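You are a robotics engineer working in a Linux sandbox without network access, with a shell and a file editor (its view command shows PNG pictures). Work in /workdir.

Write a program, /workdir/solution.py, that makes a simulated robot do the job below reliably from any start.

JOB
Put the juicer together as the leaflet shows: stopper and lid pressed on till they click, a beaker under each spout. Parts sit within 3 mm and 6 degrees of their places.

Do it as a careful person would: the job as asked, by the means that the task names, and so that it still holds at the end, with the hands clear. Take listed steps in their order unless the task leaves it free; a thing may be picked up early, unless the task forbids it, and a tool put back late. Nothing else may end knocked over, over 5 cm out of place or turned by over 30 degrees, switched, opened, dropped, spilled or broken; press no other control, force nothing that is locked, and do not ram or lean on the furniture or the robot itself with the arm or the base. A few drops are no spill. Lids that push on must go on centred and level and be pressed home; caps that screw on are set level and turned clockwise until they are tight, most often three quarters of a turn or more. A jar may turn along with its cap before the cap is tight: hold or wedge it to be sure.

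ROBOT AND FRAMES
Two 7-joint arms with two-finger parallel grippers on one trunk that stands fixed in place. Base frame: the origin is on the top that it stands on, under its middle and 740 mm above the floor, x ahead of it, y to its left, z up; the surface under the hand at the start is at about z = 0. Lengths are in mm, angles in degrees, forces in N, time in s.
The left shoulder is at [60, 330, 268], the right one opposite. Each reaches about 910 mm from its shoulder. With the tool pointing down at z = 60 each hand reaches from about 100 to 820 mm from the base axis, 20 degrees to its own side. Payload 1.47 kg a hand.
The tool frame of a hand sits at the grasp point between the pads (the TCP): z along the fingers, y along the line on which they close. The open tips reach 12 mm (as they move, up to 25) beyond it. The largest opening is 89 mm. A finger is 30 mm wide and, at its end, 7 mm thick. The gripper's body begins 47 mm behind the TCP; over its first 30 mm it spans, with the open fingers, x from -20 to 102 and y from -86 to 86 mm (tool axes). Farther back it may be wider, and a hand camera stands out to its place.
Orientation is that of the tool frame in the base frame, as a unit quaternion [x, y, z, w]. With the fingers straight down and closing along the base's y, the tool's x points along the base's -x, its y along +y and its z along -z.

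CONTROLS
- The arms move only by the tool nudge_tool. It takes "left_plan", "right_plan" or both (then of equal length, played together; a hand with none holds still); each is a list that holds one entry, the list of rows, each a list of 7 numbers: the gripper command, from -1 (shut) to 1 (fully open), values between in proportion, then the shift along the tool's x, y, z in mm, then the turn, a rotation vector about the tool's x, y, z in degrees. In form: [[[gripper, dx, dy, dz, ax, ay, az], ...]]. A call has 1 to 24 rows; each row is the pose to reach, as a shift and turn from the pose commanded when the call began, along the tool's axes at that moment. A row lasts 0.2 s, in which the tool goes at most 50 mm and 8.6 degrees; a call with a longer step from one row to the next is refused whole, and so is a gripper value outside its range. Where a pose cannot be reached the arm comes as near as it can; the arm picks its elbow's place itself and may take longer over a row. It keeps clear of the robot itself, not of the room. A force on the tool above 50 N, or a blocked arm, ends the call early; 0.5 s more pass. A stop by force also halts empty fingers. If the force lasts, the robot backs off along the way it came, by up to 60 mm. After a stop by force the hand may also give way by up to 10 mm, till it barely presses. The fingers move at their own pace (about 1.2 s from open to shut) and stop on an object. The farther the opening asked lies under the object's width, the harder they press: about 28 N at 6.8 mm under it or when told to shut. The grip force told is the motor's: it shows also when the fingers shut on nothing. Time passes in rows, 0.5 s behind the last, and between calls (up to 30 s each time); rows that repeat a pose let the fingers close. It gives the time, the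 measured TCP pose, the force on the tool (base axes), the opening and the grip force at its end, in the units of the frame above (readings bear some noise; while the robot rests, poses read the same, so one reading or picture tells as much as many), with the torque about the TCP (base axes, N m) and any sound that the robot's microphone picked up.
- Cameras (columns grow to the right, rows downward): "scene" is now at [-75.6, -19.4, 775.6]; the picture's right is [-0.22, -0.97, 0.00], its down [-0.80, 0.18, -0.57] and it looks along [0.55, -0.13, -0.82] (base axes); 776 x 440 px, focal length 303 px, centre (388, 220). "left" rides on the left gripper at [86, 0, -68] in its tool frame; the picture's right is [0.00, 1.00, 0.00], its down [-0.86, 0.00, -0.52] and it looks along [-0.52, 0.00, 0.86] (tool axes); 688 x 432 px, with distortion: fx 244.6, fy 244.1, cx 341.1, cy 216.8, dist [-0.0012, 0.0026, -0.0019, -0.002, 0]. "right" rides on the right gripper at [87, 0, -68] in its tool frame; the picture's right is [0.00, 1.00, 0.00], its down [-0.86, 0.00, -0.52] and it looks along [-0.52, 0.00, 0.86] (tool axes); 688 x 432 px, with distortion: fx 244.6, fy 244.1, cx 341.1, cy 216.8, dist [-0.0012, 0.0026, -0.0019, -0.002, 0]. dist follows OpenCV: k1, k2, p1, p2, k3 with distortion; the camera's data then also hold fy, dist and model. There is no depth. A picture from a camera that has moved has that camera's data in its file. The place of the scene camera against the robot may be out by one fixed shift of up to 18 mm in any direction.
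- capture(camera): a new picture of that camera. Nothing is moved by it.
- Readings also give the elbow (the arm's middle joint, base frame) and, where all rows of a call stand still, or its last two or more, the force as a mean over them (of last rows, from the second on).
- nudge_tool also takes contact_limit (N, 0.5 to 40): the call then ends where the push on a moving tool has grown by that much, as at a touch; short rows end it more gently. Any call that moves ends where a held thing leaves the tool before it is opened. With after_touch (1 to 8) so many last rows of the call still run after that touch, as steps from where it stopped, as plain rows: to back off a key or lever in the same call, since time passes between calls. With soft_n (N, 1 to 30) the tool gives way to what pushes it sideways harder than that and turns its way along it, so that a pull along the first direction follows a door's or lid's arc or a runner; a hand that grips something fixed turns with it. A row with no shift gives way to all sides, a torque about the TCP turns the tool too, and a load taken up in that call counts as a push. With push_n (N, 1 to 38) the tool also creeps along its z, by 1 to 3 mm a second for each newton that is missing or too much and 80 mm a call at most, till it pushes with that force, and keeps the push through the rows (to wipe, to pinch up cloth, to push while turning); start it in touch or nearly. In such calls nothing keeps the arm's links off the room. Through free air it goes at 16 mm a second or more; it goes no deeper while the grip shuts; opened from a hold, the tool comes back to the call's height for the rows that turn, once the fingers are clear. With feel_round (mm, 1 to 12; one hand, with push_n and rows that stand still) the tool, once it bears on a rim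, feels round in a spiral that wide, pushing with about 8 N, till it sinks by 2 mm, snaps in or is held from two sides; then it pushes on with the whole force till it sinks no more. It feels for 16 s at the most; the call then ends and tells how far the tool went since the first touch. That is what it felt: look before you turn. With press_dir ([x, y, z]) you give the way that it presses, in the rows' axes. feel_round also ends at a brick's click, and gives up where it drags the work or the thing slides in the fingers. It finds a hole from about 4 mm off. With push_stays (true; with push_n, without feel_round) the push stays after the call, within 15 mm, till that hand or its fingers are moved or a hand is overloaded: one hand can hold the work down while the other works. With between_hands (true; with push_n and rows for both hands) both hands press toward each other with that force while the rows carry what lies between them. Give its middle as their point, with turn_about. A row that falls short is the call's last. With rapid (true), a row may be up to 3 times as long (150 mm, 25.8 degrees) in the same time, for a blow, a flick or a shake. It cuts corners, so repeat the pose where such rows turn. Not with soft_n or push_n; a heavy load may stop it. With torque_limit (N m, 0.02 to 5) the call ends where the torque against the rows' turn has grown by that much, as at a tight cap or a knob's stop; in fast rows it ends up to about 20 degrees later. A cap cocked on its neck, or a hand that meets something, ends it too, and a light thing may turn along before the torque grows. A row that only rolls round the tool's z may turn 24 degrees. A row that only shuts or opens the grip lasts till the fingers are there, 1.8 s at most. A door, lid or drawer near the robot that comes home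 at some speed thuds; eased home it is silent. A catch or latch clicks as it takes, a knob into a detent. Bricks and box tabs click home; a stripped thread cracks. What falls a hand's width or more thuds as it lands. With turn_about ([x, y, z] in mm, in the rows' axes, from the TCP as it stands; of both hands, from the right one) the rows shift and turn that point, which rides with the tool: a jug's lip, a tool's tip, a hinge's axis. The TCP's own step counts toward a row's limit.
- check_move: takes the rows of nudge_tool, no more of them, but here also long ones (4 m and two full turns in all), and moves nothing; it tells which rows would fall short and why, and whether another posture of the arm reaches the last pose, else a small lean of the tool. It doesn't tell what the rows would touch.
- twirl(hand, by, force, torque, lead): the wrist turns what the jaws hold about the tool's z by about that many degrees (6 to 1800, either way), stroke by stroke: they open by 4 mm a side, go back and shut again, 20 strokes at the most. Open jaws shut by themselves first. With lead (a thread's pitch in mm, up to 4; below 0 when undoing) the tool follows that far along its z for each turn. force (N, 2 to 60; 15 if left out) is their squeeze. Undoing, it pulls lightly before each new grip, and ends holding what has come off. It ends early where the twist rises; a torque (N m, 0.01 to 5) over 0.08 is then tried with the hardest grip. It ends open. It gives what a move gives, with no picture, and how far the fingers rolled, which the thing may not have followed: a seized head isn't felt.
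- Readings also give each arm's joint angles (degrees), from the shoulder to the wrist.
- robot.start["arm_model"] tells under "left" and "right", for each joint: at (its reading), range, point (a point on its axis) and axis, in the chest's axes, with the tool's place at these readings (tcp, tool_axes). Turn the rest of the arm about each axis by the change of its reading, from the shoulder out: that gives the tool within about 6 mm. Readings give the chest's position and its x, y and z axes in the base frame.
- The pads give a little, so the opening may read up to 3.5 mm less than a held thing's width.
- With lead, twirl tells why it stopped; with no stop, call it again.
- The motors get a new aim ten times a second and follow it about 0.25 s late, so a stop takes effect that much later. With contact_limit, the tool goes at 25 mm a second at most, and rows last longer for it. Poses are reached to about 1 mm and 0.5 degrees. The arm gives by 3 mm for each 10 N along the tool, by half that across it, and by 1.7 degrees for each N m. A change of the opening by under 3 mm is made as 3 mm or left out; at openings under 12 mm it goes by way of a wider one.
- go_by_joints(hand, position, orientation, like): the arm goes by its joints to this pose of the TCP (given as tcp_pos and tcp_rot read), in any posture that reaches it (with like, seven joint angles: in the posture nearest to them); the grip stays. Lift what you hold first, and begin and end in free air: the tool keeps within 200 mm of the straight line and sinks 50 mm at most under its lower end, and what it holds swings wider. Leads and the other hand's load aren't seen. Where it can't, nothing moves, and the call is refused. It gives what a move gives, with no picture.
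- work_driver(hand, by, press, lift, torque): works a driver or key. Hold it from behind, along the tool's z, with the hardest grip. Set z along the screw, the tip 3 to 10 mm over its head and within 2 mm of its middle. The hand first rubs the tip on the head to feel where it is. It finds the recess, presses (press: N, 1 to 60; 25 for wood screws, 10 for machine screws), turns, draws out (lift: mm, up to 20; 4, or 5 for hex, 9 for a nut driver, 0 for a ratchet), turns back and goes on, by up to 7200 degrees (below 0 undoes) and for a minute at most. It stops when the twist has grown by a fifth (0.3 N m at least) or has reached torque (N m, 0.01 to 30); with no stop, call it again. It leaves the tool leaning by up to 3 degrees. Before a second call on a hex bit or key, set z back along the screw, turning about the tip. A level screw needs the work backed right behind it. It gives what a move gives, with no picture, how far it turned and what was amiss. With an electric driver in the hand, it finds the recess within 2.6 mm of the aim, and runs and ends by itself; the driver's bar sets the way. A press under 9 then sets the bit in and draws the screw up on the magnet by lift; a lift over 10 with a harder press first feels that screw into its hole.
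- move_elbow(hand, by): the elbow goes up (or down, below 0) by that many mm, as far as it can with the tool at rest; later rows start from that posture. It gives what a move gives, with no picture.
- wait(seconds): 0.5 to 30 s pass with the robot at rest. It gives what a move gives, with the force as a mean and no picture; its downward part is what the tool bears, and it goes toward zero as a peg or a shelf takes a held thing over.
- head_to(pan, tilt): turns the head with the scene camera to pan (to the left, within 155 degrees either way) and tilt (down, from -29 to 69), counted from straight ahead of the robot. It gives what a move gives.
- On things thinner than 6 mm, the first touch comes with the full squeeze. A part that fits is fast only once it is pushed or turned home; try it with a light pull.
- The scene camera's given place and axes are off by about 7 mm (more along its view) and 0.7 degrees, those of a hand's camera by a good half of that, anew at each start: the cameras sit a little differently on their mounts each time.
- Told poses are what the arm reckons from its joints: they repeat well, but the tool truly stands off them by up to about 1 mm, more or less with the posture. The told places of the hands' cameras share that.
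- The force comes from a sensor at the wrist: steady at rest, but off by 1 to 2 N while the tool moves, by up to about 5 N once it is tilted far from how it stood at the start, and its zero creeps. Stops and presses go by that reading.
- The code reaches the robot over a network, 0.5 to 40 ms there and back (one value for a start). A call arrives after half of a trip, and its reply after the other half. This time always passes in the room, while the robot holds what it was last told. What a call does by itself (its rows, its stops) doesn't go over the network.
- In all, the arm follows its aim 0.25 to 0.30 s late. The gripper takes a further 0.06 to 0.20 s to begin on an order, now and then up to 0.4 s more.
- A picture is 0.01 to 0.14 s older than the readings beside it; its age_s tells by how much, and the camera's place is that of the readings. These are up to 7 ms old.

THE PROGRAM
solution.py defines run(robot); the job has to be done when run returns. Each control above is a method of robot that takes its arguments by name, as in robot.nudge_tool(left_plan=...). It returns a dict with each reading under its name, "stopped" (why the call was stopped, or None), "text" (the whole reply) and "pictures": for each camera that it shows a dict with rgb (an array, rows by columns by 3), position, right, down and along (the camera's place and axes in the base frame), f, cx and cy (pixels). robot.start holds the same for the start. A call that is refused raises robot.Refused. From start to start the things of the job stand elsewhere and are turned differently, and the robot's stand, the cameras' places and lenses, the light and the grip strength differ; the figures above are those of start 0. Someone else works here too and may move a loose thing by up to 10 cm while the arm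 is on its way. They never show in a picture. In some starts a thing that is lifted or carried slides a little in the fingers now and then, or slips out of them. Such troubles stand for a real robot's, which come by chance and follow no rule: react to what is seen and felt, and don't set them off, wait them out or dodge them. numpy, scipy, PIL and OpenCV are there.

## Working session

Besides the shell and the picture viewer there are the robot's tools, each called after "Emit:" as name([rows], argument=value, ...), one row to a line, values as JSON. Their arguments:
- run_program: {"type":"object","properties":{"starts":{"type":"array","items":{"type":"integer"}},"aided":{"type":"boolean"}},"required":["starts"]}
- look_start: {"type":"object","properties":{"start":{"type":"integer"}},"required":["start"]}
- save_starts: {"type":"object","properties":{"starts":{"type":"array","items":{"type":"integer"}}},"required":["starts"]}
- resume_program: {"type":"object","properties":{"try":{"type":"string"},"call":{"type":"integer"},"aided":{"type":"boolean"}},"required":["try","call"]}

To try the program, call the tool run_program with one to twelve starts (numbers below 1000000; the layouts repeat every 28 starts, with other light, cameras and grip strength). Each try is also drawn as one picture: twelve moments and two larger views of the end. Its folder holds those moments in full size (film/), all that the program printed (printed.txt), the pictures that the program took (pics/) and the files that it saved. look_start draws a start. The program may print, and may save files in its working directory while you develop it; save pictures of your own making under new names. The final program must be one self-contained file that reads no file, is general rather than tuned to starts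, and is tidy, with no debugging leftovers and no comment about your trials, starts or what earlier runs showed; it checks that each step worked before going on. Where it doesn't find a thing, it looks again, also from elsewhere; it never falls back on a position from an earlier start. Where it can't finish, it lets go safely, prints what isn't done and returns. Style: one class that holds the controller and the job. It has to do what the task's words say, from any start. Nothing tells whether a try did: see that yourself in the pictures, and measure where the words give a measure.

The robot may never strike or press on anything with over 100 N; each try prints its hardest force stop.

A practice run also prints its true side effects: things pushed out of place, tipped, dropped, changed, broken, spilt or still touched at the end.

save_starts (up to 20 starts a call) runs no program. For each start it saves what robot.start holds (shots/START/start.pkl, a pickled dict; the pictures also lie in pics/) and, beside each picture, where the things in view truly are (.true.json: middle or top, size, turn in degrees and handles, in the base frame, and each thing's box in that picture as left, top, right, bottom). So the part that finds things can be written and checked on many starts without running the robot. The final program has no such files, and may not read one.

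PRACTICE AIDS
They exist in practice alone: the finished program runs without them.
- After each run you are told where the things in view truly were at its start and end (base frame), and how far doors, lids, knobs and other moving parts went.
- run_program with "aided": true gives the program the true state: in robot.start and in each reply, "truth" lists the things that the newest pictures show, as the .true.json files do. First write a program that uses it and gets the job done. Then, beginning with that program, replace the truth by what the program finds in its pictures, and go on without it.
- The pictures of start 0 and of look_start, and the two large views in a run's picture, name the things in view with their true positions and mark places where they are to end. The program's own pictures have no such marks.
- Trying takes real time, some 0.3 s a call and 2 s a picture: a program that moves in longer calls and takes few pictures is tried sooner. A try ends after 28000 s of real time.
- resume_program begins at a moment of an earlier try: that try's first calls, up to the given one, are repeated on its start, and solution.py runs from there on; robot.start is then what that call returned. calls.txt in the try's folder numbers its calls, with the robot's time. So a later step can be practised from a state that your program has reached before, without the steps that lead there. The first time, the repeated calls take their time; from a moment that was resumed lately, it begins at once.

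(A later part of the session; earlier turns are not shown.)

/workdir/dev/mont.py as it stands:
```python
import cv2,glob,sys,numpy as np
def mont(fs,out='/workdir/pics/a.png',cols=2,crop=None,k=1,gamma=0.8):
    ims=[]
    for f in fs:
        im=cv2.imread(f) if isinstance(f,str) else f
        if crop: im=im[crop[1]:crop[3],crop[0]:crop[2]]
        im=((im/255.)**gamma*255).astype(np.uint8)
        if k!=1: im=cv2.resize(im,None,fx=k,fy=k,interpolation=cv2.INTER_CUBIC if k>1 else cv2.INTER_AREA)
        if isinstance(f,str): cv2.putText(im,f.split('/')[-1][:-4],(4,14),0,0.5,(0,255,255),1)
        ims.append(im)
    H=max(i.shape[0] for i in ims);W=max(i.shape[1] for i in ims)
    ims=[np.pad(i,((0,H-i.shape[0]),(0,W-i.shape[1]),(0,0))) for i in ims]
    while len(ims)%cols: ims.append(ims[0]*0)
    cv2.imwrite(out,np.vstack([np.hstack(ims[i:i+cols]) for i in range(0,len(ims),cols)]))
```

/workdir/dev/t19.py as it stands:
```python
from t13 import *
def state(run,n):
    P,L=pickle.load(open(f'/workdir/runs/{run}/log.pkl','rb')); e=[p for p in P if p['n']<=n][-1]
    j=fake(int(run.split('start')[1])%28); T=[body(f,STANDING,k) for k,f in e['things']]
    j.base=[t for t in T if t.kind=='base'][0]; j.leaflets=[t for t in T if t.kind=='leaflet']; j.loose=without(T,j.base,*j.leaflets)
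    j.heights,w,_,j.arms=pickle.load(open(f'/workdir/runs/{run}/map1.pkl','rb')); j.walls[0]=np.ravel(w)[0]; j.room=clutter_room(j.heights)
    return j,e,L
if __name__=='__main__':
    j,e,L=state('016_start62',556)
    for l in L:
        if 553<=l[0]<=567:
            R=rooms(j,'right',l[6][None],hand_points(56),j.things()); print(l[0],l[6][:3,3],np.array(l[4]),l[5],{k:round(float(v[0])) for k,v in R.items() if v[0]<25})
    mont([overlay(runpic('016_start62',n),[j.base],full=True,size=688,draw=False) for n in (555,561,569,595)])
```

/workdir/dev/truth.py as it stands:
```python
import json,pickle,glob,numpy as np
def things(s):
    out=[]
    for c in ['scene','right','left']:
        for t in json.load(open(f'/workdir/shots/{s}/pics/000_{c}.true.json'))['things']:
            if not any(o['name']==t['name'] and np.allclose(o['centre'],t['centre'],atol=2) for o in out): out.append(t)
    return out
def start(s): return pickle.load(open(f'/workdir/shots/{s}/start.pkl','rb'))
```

```bash
cd /workdir; sed -n 520,1000p src/d_job.py
```

```text
        for number, way in enumerate(ways):
            chosen = (still < UNFIT) & (np.maximum(loaded.min(0), empty.min(0)) > still + 3 + number)
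            if chosen.any():
                paths = pose(way[chosen]) @ tools[chosen, None]
                cost = self.rate(hand, paths, shell, others, margin) + number
                empty[number, chosen] = cost + rubbing(chosen, paths)
                if not stacked:
                    shifts = pose(np.hstack(np.linspace(way[chosen, :-1], way[chosen, 1:], 4)[1:]))
                    load = carry(shifts @ frames[chosen, None], part_points(part.kind)).reshape(len(cost), -1, 3)
                    cost += np.minimum(self.crowding(load, 0, others + self.fixtures, -1, 10), 60)
                loaded[number, chosen] = cost
        each = np.arange(len(tools))
        return np.maximum(loaded.min(0), empty.min(0)), ways[loaded.argmin(0), each], ways[empty.argmin(0), each]

    def grasp_costs(self, part, frame, rise, opening):
        """The cost of each of a part's grasps at a pose, by hand."""
        options = grasps(part)
        frames = np.tile(frame, (len(options.tools), 1, 1))
        return np.array([self.rate_ways(hand, part, frames, inverse(options.tools), options.pinches, rise, opening)[0]
                         for hand in HANDS]) + options.costs

    def setting_costs(self, part, goal):
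        return self.grasp_costs(part, parting(part, goal), goal.rise, GRIPS[part.kind].leave)

    def taking_costs(self, part):
        cost = self.grasp_costs(part, part.pose, self.pick_rise(part), GRIPS[part.kind].come)
        return cost + [[2 * (hand != self.hand)] for hand in HANDS]

    def pick_rise(self, part):
        return PICK_RISE if on_table(part.kind, part.pose) else self.goal.rise

    def free_spots(self, part, near):
        """Stops on the bare table, the roomiest and nearest to a place first."""
        grid = np.mgrid[160:560:20, -700:500:20, 20:21].reshape(3, -1).T.astype(float)
        room = np.min([distance(grid, thing.kind, thing.pose, 200)
                       for thing in without(self.things(), part) + self.fixtures] + [self.clutter_distance(grid)], 0)
        room -= norm(part_points(part.kind)[:, :2]).max()
        merit = np.where(room > 12, np.minimum(room, 70) - 0.2 * norm(grid[:, :2] - near), -np.inf)
        spots = []
        while len(spots) < 5 and np.isfinite(merit.max()):
            spots.append(grid[merit.argmax(), :2])
            merit[norm(grid[:, :2] - spots[-1]) < 70] = -np.inf
        return [table_goal(*place, yaw) for place in spots for yaw in range(0, PERIOD.get(part.kind, 90), 90)]

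    def plan(self, part, goal):
        """The hand and grasp that bring a part to its goal, or to a stop from where that can be done."""
        taking, setting = self.taking_costs(part), self.setting_costs(part, goal)
        D.log('plan', part.kind, 'taking', taking.min(1), 'setting', setting.min(1))  #D
        if part.kind == 'beaker' and goal.final and setting.min() > 12:
            starts = [(push.cost + 10, stop, self.setting_costs(part, stop)) for push, stop in self.push_starts(part)]
            D.log('  push starts', [(round(c), round(s.min())) for c, _, s in starts])  #D
            _, goal, setting = min([(0, goal, setting)] + starts, key=lambda entry: entry[0] + entry[2].min())
        best, enough = best_grasp(part.kind, taking, setting), taking.min() + setting.min() + 30
        for stop in self.free_spots(part, MIDDLE) if max(taking.min(), setting.min()) < UNFIT else ():
            if best.cost < enough:
                break
            there = self.setting_costs(part, stop)
            first = best_grasp(part.kind, taking, there)
            first.cost = max(first.cost, best_grasp(part.kind, there, setting).cost) + 15
            D.log('  stop', seat(stop)[:2, 3], first.cost)  #D
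            if first.cost < best.cost:
                best, goal = first, stop
        D.log('  ->', best.hand, round(best.cost, 1), 'lean', grasps(part).leans[best.index], goal.final)  #D
        if best.cost >= UNFIT:
            raise RuntimeError(f'no hand can bring the {part.kind} to its place')
        return best, goal

    def best_push(self, kind, starts, ends, tools, others):
        """The cheapest of some pushes, each given by a thing's poses before and after and the tool's pose after."""
        opening = PUSHES[kind].opening if kind in PUSHES else 0
        shell, back = hand_points(opening), (starts - ends)[:, :3, 3]
        back *= 1 + 14 / norm(back)[:, None]
        paths = pose(np.stack([0 * back, back / 2, back, back + (0, 0, 40), back + (0, 0, 80)], 1)) @ tools[:, None]
        cost = self.either_hand(paths, shell, others) + norm(back) / 20
        for frames, poses, least in ((ends, paths[:, :1], -4), (starts, paths[:, 2:], 4)):
            points = carry(inverse(frames[:, None]) @ poses, shell)
            cost += UNFIT * (distance(points, kind, pose(), 10).min((1, 2)) < least)
        swept = carry(np.linspace(starts, ends, 4, axis=1), part_points(kind)).reshape(len(tools), -1, 3)
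        cost += self.crowding(swept, 0, others + self.fixtures, 0, 8)
        side, best = np.unravel_index(cost.argmin(), cost.shape)
        return Record(cost=cost.min(), hand=list(HANDS)[side], path=paths[best], opening=opening, end=ends[best])

    def plan_push(self, part, place):
        """The way to push a beaker from a place to its goal. The fingers centre it if it stands a little aside."""
        way = (seat(self.goal)[:3, 3] - place)[:2]
        turns = np.array([turn for turn in range(-45, 46, 15) if norm(way) * abs(np.sin(np.radians(turn))) < 2.5])
        options = pushes('beaker', seat(self.goal), np.degrees(np.arctan2(way[1], way[0])) + turns, norm(way) + 0.1)
        return self.best_push('beaker', *options, without(self.things(), part))

    def plan_shove(self, holder):
        """The way to push the stopper's holder off the beakers' places with the shut fingers; None if it is off."""
        beakers = carry(beaker_places(self.base.pose), circle(26, 8, count=72)).reshape(-1, 3)
        if distance(beakers, 'holder', holder.pose).min() > 3:
            return None
        options = []
        for start in holder.pose @ upright(yaw=np.arange(0, 360, 90)):
            clear = [end for end in start @ upright(x=np.arange(SHOVE - self.shoved, 0, -2))
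                     if distance(beakers, 'holder', end).min() > 4]
            for end in clear[-6:][:1]:
                for (heading, behind), lean in product(((0, 15), (90, 8), (180, 15), (270, 8)), range(-30, 31, 15)):
                    tool = tool_pose((-22.5 - behind, 0, 6 + abs(lean) / 4), heading, lean) @ upright(z=-tip_reach(0))
                    options.append((start, end, end @ tool))
        return options and self.best_push('holder', *np.swapaxes(options, 0, 1), without(self.things(), holder))

    def beaker_trouble(self, base):
        """With the base at some pose: the cost of pushing in the harder beaker, once the juicer is built."""
        others = assembled(base, 'beaker') + self.leaflets + self.holders()
        return max(self.best_push('beaker', *pushes('beaker', place, HEADINGS, 45), others).cost
                   for place in beaker_places(base))

    def plan_shift(self):
        """The way to push the bare base to where both beakers can be brought in; None if that is not needed.

        It is never pushed on the side of its switch.
        """
        base, options, now = self.base, [], self.beaker_trouble(self.base.pose)
        for turn, length in product(range(140, 401, 20), (25, SHOVE)) if now > 18 else ():
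            end = base.pose @ upright(yaw=turn) @ upright(x=length, yaw=-turn)
            push = self.best_push('base', *pushes('base', end, [yaw_of(end) + turn], length),
                                  without(self.things(), base))
            if push.cost < UNFIT:
                options.append((push.cost / 3 + self.beaker_trouble(end), push))
        D.log('shift', round(now), [(round(c), (p.end - base.pose)[:2, 3]) for c, p in options])  #D
        cost, push = min(options, key=lambda option: option[0], default=(np.inf, None))
        return push if cost < min(now - 8, UNFIT) else None

    def push_starts(self, part):
        """The best few stops from which a beaker can be pushed to its goal, each with that push."""
        places = np.vstack([circle(length, 0, *seat(self.goal)[:2, 3], 24) for length in (25, 45, 70, 110)])
        room = np.min([distance(places + (0, 0, 50), thing.kind, thing.pose)
                       for thing in without(self.things(), part) + self.fixtures], 0)
        starts = [(self.plan_push(part, place), table_goal(*place[:2])) for place in places[room > 36]]
        return sorted((start for start in starts if start[0].cost < UNFIT), key=lambda start: start[0].cost)[:8]

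    # ------------------------------------------------------------ taking and setting down

    def fail(self, tool, trouble):
        """Ends a step, and keeps the hand at work from poses like this one where it can."""
        self.barred[self.hand].append(tool)
        raise RuntimeError(trouble)

    def holds(self):
        return self.gap(self.held.hand) > 0.6 * GRIPS[self.held.part.kind].width

    def check_hold(self):
        if not self.holds():
            raise RuntimeError(f'the {self.held.part.kind} slipped out of the fingers')

    def still_there(self, part, planned):
        """Looks at a part that the hand is coming for. If it is not where it was, backs out and finds it."""
        picture = self.look(self.hand)
        seen = self.track(picture, part, doubt(part), 6)
        moved = twist(inverse(planned) @ part.pose)
        if seen is not False and norm(moved[:3]) < 8 and norm(moved[3:]) < 8:
            return True
        self.back_out()
        if not seen:
            self.find_again(part, picture)
        return False

    def take(self, part, hand, index):
        """Takes a part with a grasp. Gives False if it does not stand where the grasp was chosen."""
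        grip, planned, options = GRIPS[part.kind], part.pose, grasps(part)
        grasp, pinch = options.tools[index], options.pinches[index]
        _, (way_out,), (way_in,) = self.rate_ways(hand, part, planned[None], inverse(grasp)[None], pinch[None],
                                                  self.pick_rise(part), grip.come)
        self.travel(hand, pose(way_in[5]) @ planned @ grasp, grip.come)
        for stage in ((5, 3), (3, 1, 0)):
            if not self.still_there(part, planned):
                return False
            if not self.feel_along(hand, pose(way_in[list(stage)]) @ part.pose @ grasp):
                self.fail(planned @ grasp, f'the fingers met something on their way to the {part.kind}')
        self.grip(hand, 0)
        if abs(self.gap(hand) - grip.width) > 3.5:
            self.grip(hand, min(max(grip.come, self.gap(hand) + 10), WIDE))
            self.fail(planned @ grasp, f'the fingers did not close on the {part.kind}')
        self.learn_held(part, hand, inverse(grasp), pinch)
        part.pressed = False
        if not self.leave(hand, self.aim[hand], way_out):
            self.fail(planned @ grasp, f'the {part.kind} did not come away')
        return True

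    def holding_at(self, goal, turn):
        """The tool's pose with the held part at a goal, turned so about its axis."""
        return parting(self.held.part, goal) @ upright(yaw=turn) @ inverse(self.held.place)

    def carry_over(self, goal):
        """Brings the held part over a goal. Gives its turn there, the way in and the way out."""
        hand, part = self.held.hand, self.held.part
        turns = np.arange(0, 360, PERIOD.get(part.kind, 15))
        places, pinches = (np.tile(frame, (len(turns), 1, 1)) for frame in (self.held.place, self.held.pinch))
        for slack in (0, 2.5):
            cost, ways_in, ways_back = self.rate_ways(hand, part, parting(part, goal) @ upright(yaw=turns), places,
                                                      pinches, goal.rise, GRIPS[part.kind].leave, slack)
            best = cost.argmin()
            D.log('carry', part.kind, round(cost.min(), 1), 'turn', turns[best], ways_in[best, 3], ways_back[best, 3])  #D
            if cost[best] < UNFIT:
                self.travel(hand, pose(ways_in[best, 5]) @ self.holding_at(goal, turns[best]), 0)
                return turns[best], ways_in[best], ways_back[best]
        raise RuntimeError(f'the {part.kind} cannot be set down there as it sits in the fingers')

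    def line_up(self, goal):
        """Looks at the held part and its goal, and moves till the one hovers right over the other."""
        hand, chosen = self.held.hand, None
        for _ in range(8):
            picture = self.look(hand)
            self.check_hold()
            self.see_held(picture)
            if chosen:
                if goal.final and self.see_juicer(picture) and goal.support is not self.base:
                    self.track(picture, goal.support, RIDING, 1)
                target = pose(chosen[1][5]) @ self.holding_at(goal, chosen[0])
                change = twist(inverse(self.aim[hand]) @ target)
                if norm(change[:3]) < 15 and norm(change[3:]) < 8:
                    if self.glide(hand, target) and norm(change[:3]) < 4 and norm(change[3:]) < 2.5:
                        return chosen
                    continue
            chosen = self.carry_over(goal)
        raise RuntimeError(f'the {self.held.part.kind} does not come to rest over its place')

    def lower(self, goal, home, way):
        """Lowers the held part along a way till it rests, and presses a stopper in. Gives whether it is home."""
        hand, part = self.held.hand, self.held.part
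        proud = SNAP_TRAVEL.get(part.kind, 0) * goal.final
        if (self.feel_along(hand, pose([*way, (0, 0, proud + 6)]) @ home)
                and self.feel_along(hand, [home], 1.5, 4) and not (goal.final and part.kind in LET_DOWN)):
            self.feel_along(hand, [raised(home, -6)], 1.5, 4)
        self.check_hold()
        short = self.tool(hand)[:3, 3] - home[:3, 3]
        D.log('set', part.kind, 'short', short, self.reading[hand + '_contact_force'])  #D
        if norm(short[:2]) > 4 or not -4.5 < short[2] < proud + 5.5:
            return part.clicked
        if part.kind == 'stopper' and goal.final:
            self.press(hand, part, 30)
            return part.clicked or -5 < self.tool(hand)[2, 3] - home[2, 3] < 3
        return True

    def set_down(self, goal):
        """Brings the held part to a goal, feels it go home, and lets go."""
        hand, part = self.held.hand, self.held.part
        for aside in TRIES:
            turn, way_in, way_out = self.line_up(goal)
            home = pose((*aside, 0)) @ self.holding_at(goal, turn)
            if self.lower(goal, home, way_in[[5, 3] if any(aside) else [3]]):
                break
            self.back_out()
        else:
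            self.fail(home, f'the {part.kind} does not go into its place')
        self.grip(hand, GRIPS[part.kind].leave)
        self.held = None
        put(part, seat(goal) @ upright(yaw=turn))
        self.leave(hand, self.aim[hand], way_out)

    def press(self, hand, part, most):
        """Pushes down in small steps till a part clicks or the force has grown by so much, and eases off."""
        rest, start = self.lift_force(hand), self.aim[hand]
        for depth in np.arange(2, 40, 2):
            if part.clicked or self.lift_force(hand) - rest > most or self.tool(hand)[2, 3] < start[2, 3] - 12:
                break
            self.glide(hand, raised(start, -depth))
            D.log('  press', self.tool(hand)[2, 3].round(1), round(self.lift_force(hand) - rest, 1))  #D
        self.glide(hand, raised(start, self.tool(hand)[2, 3] - start[2, 3]), 6)

    def press_on(self, part):
        """Presses a part home with the finger tips, in its middle."""
        opening, top, headings = PRESSES[part.kind]
        tools = part.pose @ tool_pose((0, 0, top + tip_reach(opening)), headings)
        paths = raised(tools[:, None], np.linspace(3, 75, 4))
        cost = self.either_hand(paths, hand_points(opening), self.things())
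        side, best = np.unravel_index(cost.argmin(), cost.shape)
        if cost.min() >= UNFIT:
            raise RuntimeError(f'no hand reaches the {part.kind} to press it')
        self.travel(list(HANDS)[side], paths[best, -1], opening)
        part.pressed = True
        if self.feel_along(self.hand, [raised(tools[best], 8)]):
            self.glide(self.hand, raised(tools[best], -5), 1.5, touch=4)
            D.log('press_on', round(self.tool(self.hand)[2, 3] - tools[best, 2, 3], 1))  #D
            self.press(self.hand, part, 36)
        self.back_out()

    def push(self, part, push):
        """Pushes a thing as planned. Gives False if it or the juicer does not stand where it was."""
        before, planned = self.base.pose, part.pose
        self.travel(push.hand, push.path[-1], push.opening)
        self.see_juicer(self.look(push.hand))
        if norm(carry(self.base.pose @ inverse(before), push.end[None, :3, 3])[0] - push.end[:3, 3]) > 6:
            return False
        if not self.still_there(part, planned):
            return False
        put(self.base, before)
        done = (self.feel_along(push.hand, push.path[[4, 2]])
                and self.feel_along(push.hand, push.path[:1], 3, 25 if part is self.base else 6))
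        put(part, push.end if done else planned)
        self.back_out()
        if not done and part is not self.base:
            self.fail(push.path[0], f'the hand met something while pushing the {part.kind}')
        return True

    def push_in(self, part, push):
        """Pushes a beaker most of the way, measures it, and pushes on in the same way by what is left."""
        way = (push.end - part.pose)[:3, 3]
        short = pose(-way * min(0.5, 12 / norm(way)))
        push.path[0], push.end = short @ push.path[0], short @ push.end
        if not (self.push(part, push) and self.measure(part, self.views_of(part, 2))):
            return False
        left = (seat(self.goal) - part.pose)[:3, 3] * (1, 1, 0)
        if left @ way < norm(way) or norm((part.pose - push.end)[:2, 3]) > 6:
            return True
        push.path[0], push.end = pose(left) @ push.path[0], seat(self.goal)
        return self.push(part, push)

    def recover(self):
        """After a failed step: backs out, sets down what is still held, and finds the part again."""
        self.back_out()
        for stop in self.free_spots(self.held.part, self.tool(self.hand)[:2, 3]) if self.held else ():
            if self.held and self.holds():
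                try:
                    self.set_down(stop)
                except RuntimeError:
                    self.back_out()
        if self.held:
            self.let_go()
        if any(part is self.part for part in self.loose):
            self.find_again(self.part)

    def let_go(self):
        """Opens the fingers where the hand is, after lowering what they hold till it stands on something."""
        hand, part = self.held.hand, self.held.part
        if self.holds():
            self.feel_along(hand, [raised(self.aim[hand], -self.aim[hand][2, 3])])
            self.grip(hand, min(self.gap(hand) + 12, WIDE))
        frame = self.tool(hand) @ self.held.place
        self.held = None
        put(part, upright(*middle(part.kind, frame)[:2], 0, yaw_of(frame)))
        self.back_out()

    # ------------------------------------------------------------ the steps

    def begin(self, step):
        """Sets a step's goal, and its part: the loose one of that kind that is nearest."""
        kind, support, offset, rise = step
        while not (self.base and any(part.kind == kind for part in self.loose)):
            if self.tours >= 6:
                raise RuntimeError(f'the {kind if self.base else "base"} is not to be seen')
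            self.survey()
        support = next(thing for thing in self.things() if thing.kind == support)
        self.goal = Record(support=support, offset=offset, rise=rise, final=True)
        self.part = min((part for part in self.loose if part.kind == kind),
                        key=lambda part: norm(part.pose[:2, 3] - seat(self.goal)[:2, 3]))
        return self.part

    def is_home(self, part, limit):
        error = inverse(seat(self.goal)) @ part.pose
        turn = wrap(yaw_of(error)) * (PERIOD.get(part.kind) == 360)
        return norm(error[:2, 3]) < limit and abs(error[2, 3]) < limit and tilt_of(error) < 4 and abs(turn) < 5

    def measure(self, part, pictures):
        """Measures how a part that was let go stands to the juicer. Gives whether the pictures show that."""
        standing, places = on_table(part.kind, part.pose), []
        for picture in pictures:
            if (self.see_juicer(picture) or not standing) and self.track(picture, part, doubt(part), 5):
                places.append(inverse(self.base.pose) @ part.pose)
        if places:
            places[-1][:3, 3] = np.mean([place[:3, 3] for place in places], 0)
            put(part, self.base.pose @ places[-1])
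        D.measured(self, part, places)  #D
        return bool(places)

    def bring(self, part):
        """Brings a part to its goal or nearer to it. Gives whether it should now be there."""
        near = norm(part.pose[:2, 3] - seat(self.goal)[:2, 3]) < 120
        if part.kind == 'beaker' and near and tilt_of(part.pose) < 5:
            push = self.plan_push(part, part.pose[:3, 3])
            D.log('push', push.hand, round(push.cost, 1), (seat(self.goal) - part.pose)[:2, 3])  #D
            if push.cost < UNFIT:
                return self.push_in(part, push)
            if self.is_home(part, 2.7):
                return True
        grasp, goal = self.plan(part, self.goal)
        if not self.take(part, grasp.hand, grasp.index):
            return False
        self.set_down(goal)
        return goal.final or part.kind == 'beaker'

    def built_in(self, part):
        """Whether the juicer, as it will stand when a part is wanted, leaves a hand much less room for it."""
        loose, now, built = self.loose, self.taking_costs(part).min(), assembled(self.base.pose, part.kind)[1:]
        self.loose = [thing for thing in loose if all(thing.kind != other.kind for other in built)] + built
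        later = self.taking_costs(part).min()
        self.loose = loose
        D.log('built in', part.kind, round(now), round(later))  #D
        return now < min(later - 25, UNFIT)

    def make_room(self):
        """Moves the holder or the base if a beaker would have no room, or a part that the juicer would box in.

        Gives whether anything was to be moved.
        """
        for holder in self.holders():
            push, start = self.plan_shove(holder), holder.pose
            if push and push.cost < UNFIT:
                self.part, self.goal = holder, table_goal(*push.end[:2, 3])
                self.shoved += self.push(holder, push) * norm((push.end - start)[:2, 3])
                return True
        push = self.tours < 3 and self.plan_shift()
        if push:
            if self.push(self.base, push):
                self.survey()
            return True
        for part in without(self.loose, self.part, *self.holders()):
            if apart(part, self.base) < 450 and self.built_in(part):
                for stop in self.free_spots(part, MIDDLE)[:1]:
                    self.part, self.goal = part, stop
                    self.bring(part)
                    return True
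        return False

    def attempt(self, step, number):
        """One go at a step. Gives whether the part is then in its place."""
        part = self.begin(step)
        if number < 6 and not self.placed and self.make_room():
            return False
        limit = min(0.2 * number, 1.2) + (1.5 if part.kind == 'beaker' else 3)
        if not part.clicked and (part.pressed or not self.is_home(part, limit)) and not self.bring(part):
            return False
        if not (part.clicked or (part.kind != 'beaker' and self.measure(part, [self.look(self.hand)]))
                or self.measure(part, self.views_of(part, 2))):
            self.find_again(part)
            return False
        for _ in range(2):
            if part.kind in SNAP_TRAVEL and not part.clicked and self.is_home(part, limit + 2):
                self.press_on(part)
        if not (part.clicked if part.kind in SNAP_TRAVEL else self.is_home(part, limit)):
            return False
        self.loose = without(self.loose, part)
        self.placed[step] = part
        if part.kind != 'beaker':
            put(part, upright(*seat(self.goal)[:3, 3], yaw_of(part.pose)))
            self.base.riders.append(part)
        return True

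    def do_step(self, step):
        """Tries a step till it is done. Gives whether it is."""
        troubled = False
        for number in range(14):
            try:
                if troubled:
                    self.recover()
                troubled = False
                if self.attempt(step, number):
                    D.stage(self, step[0])  #D
                    return True
            except RuntimeError as trouble:
                print(f'{step[0]}: {trouble}')
                D.trouble(self, trouble)  #D
                troubled = True
        return False

    def run(self):
        """Does the steps in their order, checks the first beaker again, and leaves the hands clear."""
        done = all(self.do_step(step) for step in STEPS)
        if done:
            self.loose.append(self.placed.pop(STEPS[-2]))
            done = self.do_step(STEPS[-2])
        print('The juicer is put together.' if done else
              'Not done: ' + ', '.join(step[0] for step in STEPS if step not in self.placed))
        try:
            self.back_out()
            if self.held:
                self.recover()
            for hand in (self.hand, OTHER[self.hand]):
                self.park(hand)
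        except RuntimeError as trouble:
            print(f'The hands are not parked: {trouble}')


def run(robot):
    JuicerJob(robot).run()
```

```bash
cd /workdir; cat dev/dbg.py; cat dev/lg.sh; cat dev/build.py; cat dev/t8.py
```

```text
import os, time, pickle, sys
os.environ['OMP_NUM_THREADS']='1'
cv2.setNumThreads(1)
np.set_printoptions(precision=1,suppress=True,linewidth=200,legacy='1.25')
class D:
    n=0; t0=time.time(); pics=[]; land=[]; fails=0; out=None; stages=[]
    def log(*a):
        D.out=D.out or open('dbg.txt','w'); print(f'[{D.n}]',*a,file=D.out,flush=True)
    def call(j,c,a):
        D.n+=1; r=j.reading
        if r.get('stopped') and 'as much as was asked' not in r['stopped']: D.log('STOPPED',c,r['stopped'],j.tool(j.hand)[:3,3])
        if r.get('heard'): D.log('heard',r['heard'])
    def route(h,c,legs):
        if c>25: D.log("route",h,round(c,1),legs and [(len(l.joints),round(float(l.room.min()))) for l in legs])
    def landed(j,h,q=None):
        e=twist(j.tool(h)@inverse(j.aim[h])); e[:3]=j.tool(h)[:3,3]-j.aim[h][:3,3]; D.land.append((D.n,h,q is not None,e,j.joints(h),j.reading[h+'_contact_force'],j.tool(h)))
        if norm(e[:2])>2.5 or (q is not None and abs(q-j.joints(h)).max()>20): D.log('LANDED',h,e,j.joints(h),q)
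    def look(j,p,reply):
        D.n+=1; p.n=D.n; p.gap=j.gap(p.hand)
        D.pics.append(dict(n=D.n,hand=p.hand,tool=p.tool,gap=p.gap,mount=p.mount.pose.copy(),things=[(t.kind,t.pose.copy()) for t in j.things()],held=j.held and (j.held.part.kind,j.held.place.copy(),j.held.pinch),table=j.table.get(p.hand),truth=reply.get("truth")))
    def note(p,kind,frame,tag,fit):
        next(e for e in D.pics if e['n']==p.n).setdefault('fits',[]).append((kind,frame.copy(),tag,fit))
    def tracked(j,p,t,before,fit,w):
        D.log('track',t.kind+'+'*bool(t.riders),p.hand[0],f'[{p.n}] fit {fit:.2f} w {w:.0f}',twist(inverse(before)@t.pose)); D.note(p,t.kind,t.pose,'track',fit)
    def held(j,p,exp,tag,f):
        h=j.held; D.log('held',h.part.kind,f'gap {p.gap} {tag} {f:.2f}',twist(inverse(exp@h.pinch)@h.seen.pose@h.pinch)); D.note(p,h.part.kind,h.seen.pose,tag,f)
    def show(t): return f'{t.fit:.2f}@{middle(t.kind,t.pose)}t{tilt_of(t.pose):.0f}'
    def recognised(j,part,c): D.log('recognise',part.kind,*map(D.show,c))
    def measured(j,part,places):
        e=inverse(seat(j.goal))@part.pose; D.log('sits',part.kind,len(places),e[:3,3],f'tilt {tilt_of(e):.1f} turn {yaw_of(e):.1f}')
    def surveyed(j,c):
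        D.log('survey wall',j.walls,{h:twist(m.pose) for h,m in j.mounts.items()})
        for t in j.things():
            if t in () or any(t is x for x in c): D.log('    ',t.kind,D.show(t),round(float(yaw_of(t.pose)),1),'next',[round(float(x.fit),2) for x in c if x.kind==t.kind and not any(x is y for y in j.things())])
        for t in j.leaflets: D.log('    ',t.kind,t.pose[:2,3],round(float(yaw_of(t.pose)),1))
        pickle.dump((j.heights,j.walls,[(t.kind,t.pose) for t in j.things()],j.arms),open(f'map{j.tours}.pkl','wb'))
    def trouble(j,t):
        D.fails+=1; D.log('TROUBLE',t); D.save()
        if D.fails>MAXFAIL: raise SystemError('too many troubles')
    def save(): pickle.dump((D.pics,D.land),open('log.pkl','wb'))
    def stage(j,s):
        D.log('== done',s,'clock',j.reading['clock'],'real',round(time.time()-D.t0),'cpu',round(time.process_time())); D.save()
        D.log('   base',j.base.pose[:2,3],round(float(yaw_of(j.base.pose)),2))
        if s==STOPAFTER: raise SystemError('stop')
MAXFAIL=5; STOPAFTER=None
_run=run
def run(robot):
    try: _run(robot)
    except SystemError as e: print('ABORT',e)
    finally: D.save()
#!/bin/bash
# lg.sh run from to : compact log
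awk -v a=$2 -v b=$3 '{n=substr($1,2)+0} n>=a && n<=b' runs/$1/dbg.txt | grep -v "  press\|   stop \|slid 0\|  base \[" | sed -e 's/  */ /g; s/-0\. /0 /g; s/-0\.\]/0]/g; s/ 0\. / 0 /g; s/ 0\. / 0 /g' | cut -c1-${4:-150}
import sys,glob,re
s=''.join(open(f).read() for f in sorted(glob.glob('/workdir/src/[a-e]_*.py')))
if 'final' in sys.argv: s=''.join(l for l in s.splitlines(True) if not l.rstrip().endswith('#D'))
else: s+='\n'+open('/workdir/dev/dbg.py').read()+'\n'+'\n'.join(sys.argv[1:])+'\n'
s=re.sub(r'\n{4,}','\n\n\n',s)
open('/workdir/solution.py','w').write(s); compile(s,'solution.py','exec'); print(len(s.splitlines()),'lines')
from dv import *
import dv
np.set_printoptions(precision=0,legacy='1.25')
V='-v' in sys.argv
class D:
    log=staticmethod(lambda *a: V and print('      ',*a))
dv.D=D
class R: pass
def fake(L):
    r=R(); r.start=TR.start(L); j=JuicerJob(r); T=true_things(L)
    j.base=[t for t in T if t.kind=='base'][0]; j.loose=without(T,j.base)
    G=np.moveaxis(np.mgrid[GROUND],0,-1); H=np.zeros(G.shape[:2])
    for t in TR.things(L):
        if t['name']=='stopper holder': j.loose.append(body(upright(*t['centre'][:2],0,t['yaw']),STANDING,'holder'))
        elif t['name']=='leaflet': j.leaflets.append(body(upright(*t['centre'][:2],0,t['yaw']+90)@upright(-96.5)@LEANING,STANDING,'leaflet'))
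        elif t['name'] not in NAMES:
            l=(np.dstack([G,0*H])-[*t['centre'][:2],0])@upright(yaw=t['yaw'])[:3,:3]
            m=(abs(l[...,0])<t['size'][0]/2+8)&(abs(l[...,1])<t['size'][1]/2+8); H[m]=np.maximum(H[m],np.clip((l[m][:,1]/t['size'][1]+0.5),0,1)*t['size'][2]+10 if t['name']=='leaflet' else t['foot_top_z'][1]+10)
    H[footprints(j.things()+j.fixtures,20)]=0; j.heights=H; j.walls=[745,895 if L==7 else 995]; j.room=clutter_room(H)
    real=[f for f in sorted(glob.glob('/workdir/runs/*/map1.pkl')) if int(f.split('start')[1].split('/')[0])%28==L]
    if real: j.heights,w=pickle.load(open(real[-1],"rb"))[:2]; j.walls[0]=np.ravel(w)[0]; j.heights[footprints(j.leaflets,20)]=0; j.room=clutter_room(j.heights)
    j.real=bool(real); return j
if __name__=='__main__':
  for L in [int(a) for a in sys.argv[1:] if a!='-v']:
    j=fake(L); out=[]; t0=time.time()
    j.begin(STEPS[0])
    for p in j.holders():
        q=j.plan_shove(p)
        if q: out.append(f'SHOVE{q.hand[0]}{q.cost:.0f}{(q.end-p.pose)[:2,3]}'); p.pose=q.end
    out.append(f'T{j.beaker_trouble(j.base.pose):.0f}'); q=j.plan_shift()
    if q: out.append(f'SHIFT{q.hand[0]}{q.cost:.0f}{(q.end-j.base.pose)[:2,3]}'); j.base.pose=q.end
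    for p in without(j.loose,j.part,*j.holders()):
        if apart(p,j.base)<450 and j.built_in(p):
            stop=j.free_spots(p,MIDDLE)[0]; g,goal=j.plan(p,stop); out.append(f'EARLY {p.kind}{g.cost:.0f}{seat(goal)[:2,3]}'); p.pose=seat(goal)
    for st in STEPS:
        part=j.begin(st); o=st[0][:4]+':'
        for n in range(3):
            try:
                if part.kind=='beaker' and norm(part.pose[:2,3]-seat(j.goal)[:2,3])<120:
                    p=j.plan_push(part,part.pose[:3,3])
                    if p.cost<UNFIT: o+=f'PUSH{p.hand[0]}{p.cost:.0f}'; j.hand=p.hand; break
                g,goal=j.plan(part,j.goal); o+=f'{g.hand[0]}{g.cost:.0f}/{grasps(part).leans[g.index]}'; j.hand=g.hand
                if goal.final: break
                o+='>'; part.pose=seat(goal)
            except RuntimeError as e: o+='XXXXX'; break
        out.append(o); part.pose=seat(j.goal); j.loose=without(j.loose,part); j.placed[st]=part
    print(L,'R'*j.real,*out,f'{time.time()-t0:.0f}s',flush=True)
```

```bash
cd /workdir; dev/lg.sh 019_start129 70 84 220; echo ------; dev/lg.sh 019_start127 110 120 220
```

```text
[73] held stopper gap 20.7 first 0.47 [ 0.1 0 -0.2 0 0 0 ]
[76] heard thud
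[77] held stopper gap 18.1 steady -0.21 [0 0 0 0 0 0.]
[77] held stopper gap 18.1 SLID 0.44 [-18.9 -0.5 -16.2 0.1 -3.7 2.1]
[77] held stopper gap 18.1 SLID 0.66 [-22.7 -1.8 -30.5 -0.5 -38.7 -5.8]
[77] carry stopper 0.0 turn 255 [ 0 0 31.] [ 0 0 31.]
[78] STOPPED go_by_joints stopped (right hand): the held thing left the tool; the commanded pose is now the measured one [ 487.6 -377.2 127.1]
[78] TROUBLE the right arm did not get there: stopped (right hand): the held thing left the tool; the commanded pose is now the measured one
------
[111] held cage gap 6.5 first 0.87 [ 0.1 -0.2 0.2 0 0.2 -0.1]
[114] heard thud
[115] TROUBLE the cage slipped out of the fingers
[116] STOPPED go_by_joints stopped (right hand): the held thing left the tool; the commanded pose is now the measured one [261.1 95.5 169.5]
[116] LANDED right [ 94.1 24.8 -80.5 0.1 0 119.5] [ 65. 4. -0.4 122.3 0.2 53.8 125.1] [ 75. -11.2 0 125.3 0 65.9 -104.9]
```

```bash
cd /workdir; sed -n 70,82p runs/019_start129/calls.txt | cut -c1-330; echo; sed -n 110,118p runs/019_start127/calls.txt | cut -c1-330; echo; grep -h "held \(stopper\|auger\|lid\|pusher\|beaker\|cage\|bowl\|strainer\) gap" runs/019_*/dbg.txt | grep first | awk '{print $3,$5}' | sort | awk '{a[$1]=a[$1]" "$2} END{for(k in a) print k,a[k]}'; echo;  grep -h "held \(stopper\|auger\|lid\|pusher\|beaker\|cage\|bowl\|strainer\) gap" runs/01[5-9]_*/dbg.txt | grep steady | awk '{print $3,$5}' | sort -k1,1 -k2,2n | uniq | awk '{a[$1]=a[$1]" "$2} END{for(k in a) print k,a[k]}'
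```

```text
70 138.8 s nudge_tool
71 139.9 s nudge_tool
72 141.4 s nudge_tool
73 141.7 s capture
74 142.7 s nudge_tool
75 144.9 s nudge_tool
76 146.3 s nudge_tool
77 146.5 s capture
78 148.0 s go_by_joints
79 149.8 s go_by_joints
80 151.0 s go_by_joints
81 153.4 s nudge_tool
82 153.7 s capture

110 197.9 s nudge_tool
111 198.5 s capture
112 199.6 s nudge_tool
113 201.5 s nudge_tool
114 202.8 s nudge_tool
115 203.0 s capture
116 204.9 s go_by_joints
117 206.5 s go_by_joints
118 208.7 s nudge_tool

strainer  5.9 5.9 6.0 6.0 6.0 6.1 6.1 6.1 6.1
lid  48.1 48.1 48.7 48.8 48.8 48.8 48.8 48.9 49.0
auger  17.5 17.7 17.7 17.9 18.0 18.0 18.0 18.1 18.1 18.1 18.2
beaker  55.1 55.1 55.1 55.6 55.7 55.7 55.9 56.0 56.0 56.0 56.0 56.1 56.4 56.4 56.4 56.4
stopper  20.7 20.7 20.7 20.7 20.7 20.7 20.8 20.8 20.8 20.8 20.8 20.9
pusher  49.2 49.5 49.6 49.6 49.7 49.7 49.7 50.0 50.2
cage  6.1 6.3 6.5 6.5 6.5 6.5 6.5 6.5 6.5 6.5 6.5
bowl  5.1 5.4 5.5 5.5 5.5 5.5 5.6 5.7 5.7 6.0

strainer  5.9 6.0 6.1 6.4 6.8
lid  47.5 47.6 47.9 48.0 48.1 48.4 48.5 48.6 48.7 48.8 48.9 49.0
auger  17.5 17.6 17.7 17.9 18.0 18.1 18.2
beaker  54.7 54.8 55.0 55.1 55.2 55.3 55.4 55.5 55.6 55.7 55.9 56.0 56.1 56.2 56.3 56.4 56.5 56.6
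stopper  18.1 20.7 20.8 20.9 21.1 21.3 21.4 21.7 21.8
pusher  48.8 49.0 49.2 49.3 49.5 49.6 49.7 49.8 49.9 50.0 50.2
cage  5.9 6.0 6.1 6.2 6.3 6.4 6.5
bowl  5.1 5.2 5.3 5.4 5.5 5.6 5.7 5.8 5.9 6.0 6.1
```

```bash
cd /workdir; grep -n "== done" runs/019_start120/dbg.txt | cut -c1-80; dev/lg.sh 019_start120 205 420 200 | head -120
```

```text
39:[56] == done bowl clock 93.7 real 760 cpu 66
60:[95] == done stopper clock 155.0 real 851 cpu 70
77:[124] == done cage clock 200.6 real 923 cpu 73
93:[155] == done strainer clock 252.9 real 1006 cpu 78
108:[186] == done auger clock 304.8 real 1083 cpu 82
133:[233] == done lid clock 382.8 real 1213 cpu 88
154:[268] == done pusher clock 441.6 real 1297 cpu 93
206:[340] == done beaker clock 569.4 real 1468 cpu 108
295:[557] == done beaker clock 981.1 real 1962 cpu 156
337:[600] == done beaker clock 1061.9 real 2063 cpu 168
[205] held lid gap 48.8 steady 0.89 [-0.3 0 0 -0.1 0 0.1]
[205] carry lid 0.0 turn 0 [0 0 48.] [0 0 48.]
[209] held lid gap 48.8 steady 0.75 [0 -0.1 0 0.1 -0.1 0.1]
[209] track base+ r [209] fit 0.67 w 255 [-0.1 2. 0 0 0 0 ]
[209] track bowl r [209] fit 0.59 w 25 [ 0 0 0 0 0 0]
[214] set lid short [-0.3 0.3 0.2] [0.1, 0.5, -1.6]
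[219] track base+ r [219] fit 0.73 w 507 [-0.1 0 0 0 0 0 ]
[219] track lid r [219] fit 0.66 w 1024 [-0.3 0.3 -0.1 0.2 -0.5 0 ]
[219] sits lid 1 [-0.2 0.2 -0.1] tilt 0.5 turn -0.0
[225] press_on 1.3
[231] heard snap
[232] STOPPED nudge_tool stopped in row 2 (right hand): the held thing left the tool; the commanded pose is now the measured one [242.5 138. 249.9]
[233] == done lid clock 382.8 real 1213 cpu 88
[233] plan pusher taking [225.9 4.2] setting [0.8 0.8]
[233] -> left 6.6 lean -30 True
[235] LANDED right [ 0.5 0.8 -0.1 -0.1 -0.2 0.3] [ 23.1 -2.1 -25.2 83.5 -1.1 97.9 -47.8] [ -3.1 -1.8 0 83.4 -0.2 98.2 -48.4]
[239] track pusher l [239] fit 0.66 w 416 [ 0.6 2. 0 0 0 0 ]
[242] track pusher l [242] fit 0.70 w 446 [-0.3 -0.4 0 0 0 0 ]
[247] held pusher gap 49.5 first 0.73 [-0.5 0.3 0.4 0.2 1.1 0 ]
[251] held pusher gap 49.5 steady 0.82 [-0.4 0.1 0.3 -0.1 0.1 0 ]
[251] carry pusher 1.2 turn 135 [ 0 0 44.] [ 0 0 44.]
[257] held pusher gap 49.5 steady 0.55 [0 -0.1 -0.1 0.2 -0.2 0 ]
[257] held pusher gap 49.5 SLID 0.87 [ 2.4 -1.3 -0.5 -0.9 -0.7 -1.2]
[257] track base+ l [257] fit 0.72 w 963 [-2. -1.6 0 0 0 0 ]
[257] track lid l [257] fit 0.72 w 857 [-0.3 0 0 0 0 -0.4]
[259] held pusher gap 49.5 steady 0.84 [-0.1 -0.1 0 0.3 0 0 ]
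[259] track base+ l [259] fit 0.73 w 1016 [ 0.6 -0.2 0 0 0 0 ]
[259] track lid l [259] fit 0.69 w 876 [0 0 0 0 0 -0.3]
[263] set pusher short [0.5 0.2 0.1] [1.7, 0.1, 0.5]
[268] track base+ l [268] fit 0.82 w 756 [ 0.1 -0.2 0 0 0 0 ]
[268] track pusher l [268] fit 0.79 w 292 [ 0.2 -1. -1.5 0.8 0.1 0 ]
[268] sits pusher 1 [ 0.5 1. -1.5] tilt 0.8 turn 135.0
[268] == done pusher clock 441.6 real 1297 cpu 93
[268] plan beaker taking [2.2 0.2] setting [4.1 4.1]
[268] -> left 5.1 lean -30 True
[272] track beaker l [272] fit 0.88 w 600 [ 2. 0.5 0 0 0 0 ]
[275] track beaker l [275] fit 0.82 w 586 [ 0.2 0.2 0 0 0 0 ]
[280] held beaker gap 56.0 first 0.63 [-0.1 0.4 0.2 0.5 -0.2 0 ]
[284] held beaker gap 56.0 steady 0.88 [ 0.3 0 0.4 0 -0.1 0 ]
[284] carry beaker 3.1 turn 330 [ 48.2 -26.5 6. ] [0 0 44.]
[288] held beaker gap 56.0 steady 0.83 [-0.4 -0.3 0 0 0.1 0 ]
[288] track base+ l [288] fit 0.64 w 497 [-0.8 1.5 0 0 0 0 ]
[292] set beaker short [0.2 0 1.1] [0.2, 0.0, 0.2]
[304] track base+ l [301] fit 0.72 w 1855 [ 2.5 -1. 0 0 0 0 ]
[304] track beaker l [301] fit 0.63 w 425 [ 0.4 -0.5 0 0 0 0 ]
[304] track base+ l [304] fit 0.62 w 1500 [ 0.3 1.1 0 0 0 0 ]
[304] track beaker l [304] fit 0.66 w 426 [-0.2 0.6 0 0 0 0 ]
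[304] sits beaker 2 [-2.5 0.1 0 ] tilt 0.0 turn -30.0
[304] push left 103.5 [ 2.1 -1.3]
[310] track base+ l [307] fit 0.70 w 1844 [-0.4 -1.3 0 0 0 0 ]
[310] track beaker l [307] fit 0.65 w 426 [ 0.3 -1.2 0 0 0 0 ]
[310] track base+ l [310] fit 0.61 w 1502 [ 0.5 1.3 0 0 0 0 ]
[310] track beaker l [310] fit 0.61 w 426 [-0.1 0.9 0 0 0 0 ]
[310] sits beaker 2 [-2.5 -0.1 0 ] tilt 0.0 turn -30.0
[310] push left 105.3 [ 2.2 -1.2]
[316] track base+ l [313] fit 0.70 w 1844 [-0.5 -1.3 0 0 0 0 ]
[316] track beaker l [313] fit 0.67 w 426 [ 0.2 -1.3 0 0 0 0 ]
[316] track base+ l [316] fit 0.62 w 1508 [ 0.7 1.2 0 0 0 0 ]
[316] track beaker l [316] fit 0.66 w 426 [ 0.1 1. 0 0 0 0 ]
[316] sits beaker 2 [-2.6 -0.1 0 ] tilt 0.0 turn -30.1
[316] push left 105.2 [ 2.3 -1.2]
[322] track base+ l [319] fit 0.70 w 1844 [-0.4 -1.1 0 0 0 0 ]
[322] track beaker l [319] fit 0.70 w 426 [ 0 -0.9 0 0 0 0 ]
[322] track base+ l [322] fit 0.61 w 1498 [ 0.3 1.1 0 0 0 0 ]
[322] track beaker l [322] fit 0.67 w 425 [-0.3 0.7 0 0 0 0 ]
[322] sits beaker 2 [-2.6 0 0 ] tilt 0.0 turn -30.1
[322] push left 105.3 [ 2.3 -1.2]
[328] track base+ l [325] fit 0.70 w 1846 [-0.4 -0.9 0 0 0 0 ]
[328] track beaker l [325] fit 0.64 w 425 [ 0.3 -0.7 0 0 0 0 ]
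[328] track base+ l [328] fit 0.63 w 1507 [ 0.4 1.1 0 0 0 0 ]
[328] track beaker l [328] fit 0.63 w 426 [-0.3 0.6 0 0 0 0 ]
[328] sits beaker 2 [-2.5 -0.1 0 ] tilt 0.0 turn -30.1
[328] push left 105.3 [ 2.3 -1.1]
[334] track base+ l [331] fit 0.71 w 1844 [-0.3 -1.2 0 0 0 0 ]
[334] track beaker l [331] fit 0.69 w 426 [ 0.2 -1. 0 0 0 0 ]
[334] track base+ l [334] fit 0.62 w 1475 [ 0.4 0.8 0 0 0 0 ]
[334] track beaker l [334] fit 0.66 w 426 [ 0.1 0.4 0 0 0 0 ]
[334] sits beaker 2 [-2.6 -0.2 0 ] tilt 0.0 turn -30.1
[340] track base+ l [337] fit 0.73 w 1843 [-0.8 -1. 0 0 0 0 ]
[340] track beaker l [337] fit 0.72 w 426 [-0.3 -0.9 0 0 0 0 ]
[340] track base+ l [340] fit 0.62 w 1508 [ 0.9 1.1 0 0 0 0 ]
[340] track beaker l [340] fit 0.63 w 427 [ 0.4 0.9 0 0 0 0 ]
[340] sits beaker 2 [-2.6 -0.1 0 ] tilt 0.0 turn -30.1
[340] == done beaker clock 569.4 real 1468 cpu 108
[340] plan beaker taking [310.5 0 ] setting [215.4 215. ]
[340] push starts [(23, 211), (24, 215), (25, 9), (27, 2)]
[340] -> left 4.0 lean -30 False
[343] track beaker l [343] fit 0.80 w 606 [-1.3 -1.7 0 0 0 0 ]
[346] track beaker l [346] fit 0.83 w 571 [-0.1 0.3 0 0 0 0 ]
[351] held beaker gap 56.0 first 0.64 [ 0.7 -0.2 -0.2 -0.4 0.4 0 ]
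[355] held beaker gap 56.0 steady 0.79 [-0.1 -0.1 0 0 0 0 ]
[355] carry beaker 1.6 turn 165 [ 0 0 44.] [ 0 0 44.]
[359] held beaker gap 56.0 steady 0.50 [ 0.2 0 0 0.5 0.5 0 ]
[359] held beaker gap 56.0 SLID 0.90 [1.4 1. 0.1 1.4 0.1 2.7]
[361] held beaker gap 56.0 steady 0.89 [-0.2 0 0 -0.3 0.1 0 ]
[365] set beaker short [-0.3 -0.1 1. ] [0.7, 0.4, 1.7]
[376] track base+ l [373] fit 0.70 w 2403 [ 0 -0.6 0 0 0 0 ]
[376] track beaker l [373] fit 0.83 w 333 [ 1.4 0.9 0 0 0 0 ]
[376] track base+ l [376] fit 0.76 w 669 [ 0.1 -0.8 0 0 0 0 ]
[376] track beaker l [376] fit 0.82 w 331 [ 0.2 0.1 0 0 0 0 ]
[376] sits beaker 2 [ 1. 109.6 0 ] tilt 0.0 turn -166.2
[376] push left 18.9 [-53.7 -95.6]
[381] track base+ l [381] fit 0.59 w 1213 [ 0.1 1.8 0 0 0 0 ]
[382] track beaker l [382] fit 0.60 w 460 [-0.4 -2.4 0 0 0 0 ]
[386] LANDED left [ 9.9 18.7 -0.4 0.2 0.1 0 ] [-24.6 -9.9 4.8 170. 33.7 66.3 13.6] None
[387] LANDED left [10.6 19. -0.3 0.1 0.1 0.1] [-31.6 5.5 -2.5 151.3 21.3 71.4 10.8] None
[388] LANDED left [10.3 18.2 0.4 0.2 0 0.1] [-31.8 -9. -3.4 149.6 18.8 86.4 16.5] None
[389] LANDED left [10.3 18.1 0.2 0.2 0.1 0 ] [-31.8 -8.8 -3.4 149.5 18.8 86.4 16.4] None
[389] TROUBLE the hand met something while pushing the beaker
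[400] recognise beaker 0.01@[195.7 276.9 50. ]t0 0.77@[160.3 217.2 50. ]t0 0.46@[340.4 83.3 50. ]t0
[400] push left 32.2 [-15.9 -27.1]
[404] track base+ l [404] fit 0.49 w 1294 [ 0.7 3.6 0 0 0 -0.1]
[405] track beaker l [405] fit 0.70 w 447 [ 1.3 2. 0 0 0 0 ]
[408] LANDED left [ 7.2 12.4 0.5 0 -0.1 0.1] [-19.6 -10.6 1.6 170.5 34.1 66.1 14.2] None
[409] LANDED left [ 6.4 12.6 -0.3 -0.1 0 0.1] [-22.6 -5.6 -1.2 165.4 29.2 67.1 12.8] None
[410] LANDED left [ 6.6 12. 0.2 0.1 -0.1 0.2] [-24.1 -24.4 -2.3 163.6 24.5 85.6 21.8] None
[411] LANDED left [ 6.7 12. 0 0 -0.1 0.1] [-24. -24.2 -2.3 163.5 24.5 85.6 21.8] None
[411] TROUBLE the hand met something while pushing the beaker
```

```bash
cd /workdir; cat dev/t34.py; cat dev/dv.py; free -m
```

```text
from t19 import *
np.set_printoptions(precision=1,suppress=True,linewidth=200,legacy='1.25')
def detail(j,hand,l,gap):
    arm=j.arms[hand]; q=np.array(l[4])[None]; S=link_spheres(arm,q)[0]; P=carry(l[6],hand_points(gap))
    sh=norm(S-arm.points[1])-LINK_RADII; col=distance(S,'column',arm.foot,300)-LINK_RADII
    return dict(sh=sh[5:].min().round(),shi=5+sh[5:].argmin(),col=col[5:].min().round(),coli=5+col[5:].argmin(),hsh=(norm(P-arm.points[1])).min().round(),hcol=distance(P,'column',arm.foot,300).min().round()), S
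for run,ns in (('019_start120',(386,408,432,479,462,463,464,527,528,529,547,548,549)),('018_start63',(300,)),('018_start85',(109,)),('018_start94',(237,)),('018_start59',(385,)),('018_start83',(336,)),('019_start129',(495,)),('016_start64',(303,))):
    j,e,L=state(run,ns[0])
    for l in L:
        if l[0] in ns:
            d,S=detail(j,l[1],l,28); print(run,l[0],l[1][0],l[6][:3,3],'err',l[3][:2],np.array(l[4]),d, 'wrist',S[11]-j.arms[l[1]].points[1])
import sys,json,glob,os,time,pickle
sys.path.insert(0,'/workdir/dev')
for _f in sorted(glob.glob('/workdir/src/[a-e]_*.py')): exec(compile(open(_f).read(),_f,'exec'),globals())
from mont import mont
import truth as TR
np.set_printoptions(precision=2,suppress=True,linewidth=160)
NAMES={'juicer base':'base','juicer bowl':'bowl','wiper cage':'cage','strainer':'strainer','auger':'auger','pusher':'pusher','beaker':'beaker','spout stopper':'stopper','juicer lid':'lid'}
OFF={'base':(0,5.4),'bowl':(1,8),'lid':(0,5.5)}
def true_things(L):
    out=[]
    for t in (TR.things(L) if isinstance(L,int) else L):
        k=NAMES.get(t['name'])
        if k: out.append(body(upright(t['centre'][0],t['centre'][1],t['foot_top_z'][0],t['yaw'])@upright(*(-np.array(OFF.get(k,(0,0))))),STANDING,k))
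    return out
CAM=np.eye(4); CAM[:3,:3]=Rotation.from_matrix(np.array([[0,1,0],[-0.857,0,-0.515],[-0.515,0,0.857]]).T).as_matrix(); CAM[:3,3]=[86.5,0,-68]; CAM=CAM@pose([0.04,-0.25,0.67],[-0.15,0,0])
def load(f,mounts,gap=88.8):
    d=json.load(open(f[:-4]+'.json')); d['rgb']=cv2.imread(f)[...,::-1]; h=f[:-4].split('_')[-1]
    T=pose(d['position']); T[:3,:3]=np.array([d['right'],d['down'],d['along']]).T
    p=develop(d,h,T@inverse(CAM),gap,mounts.setdefault(h,body(pose(),MOUNT))); p.name=f.split('/')[-1][:-4]; p.rgb=d['rgb']; return p
def colourise(ps):
    for h in {p.hand for p in ps}:
        t=table_colour([p for p in ps if p.hand==h])
        for p in ps:
            if p.hand==h: p.colours=colour_maps(p.image,t); p.table=t
def overlay(p,ts,others=(),size=450,pad=10,full=False,draw=True,gamma=0.7):
    uv=np.vstack([trace(p,t.pose,*edges_in_sight(p,t,list(ts)+list(others)))[0] for t in ts])
    if full or len(uv)<3: lo=np.zeros(2,int); hi=np.array(p.image.shape[1::-1])
    else: lo=np.maximum(uv.min(0)-pad,0).astype(int); hi=np.minimum(uv.max(0)+pad,p.image.shape[1::-1]).astype(int)
    k=size/max(hi-lo)
    im=cv2.resize(p.rgb[lo[1]:hi[1],lo[0]:hi[0],::-1],None,fx=k,fy=k,interpolation=cv2.INTER_CUBIC)
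    im=((im/255.)**gamma*255).astype(np.uint8)
    if draw:
        for q in uv: cv2.circle(im,tuple((((q-lo+0.5)*k-0.5)*16).astype(int)),14,(255,255,0),-1,cv2.LINE_AA,4)
    cv2.putText(im,p.name,(2,12),0,0.45,(0,255,255),1)
    return im
def runpic(run,n):
    """picture n of a debug run with its logged state"""
    P,L=pickle.load(open(f'/workdir/runs/{run}/log.pkl','rb')); i=[p['n'] for p in P].index(n); e=P[i]; f=sorted(glob.glob(f'/workdir/runs/{run}/pics/*.png'),key=lambda f:int(f.split('/')[-1].split('_')[0]))[3+i]
    M={e['hand']:body(e['mount'],MOUNT)}; p=load(f,M,e['gap']); p.tool=e['tool']; p.e=e
    if e['table'] is not None: p.colours=colour_maps(p.image,e['table'])
    p.things=[body(f,STANDING,k) for k,f in e['things']]; p.name=run[4:]+f' [{n}]'
    return p
               total        used        free      shared  buff/cache   available
Mem:            3984         361        3495          13         355        3622
Swap:              0           0           0
```

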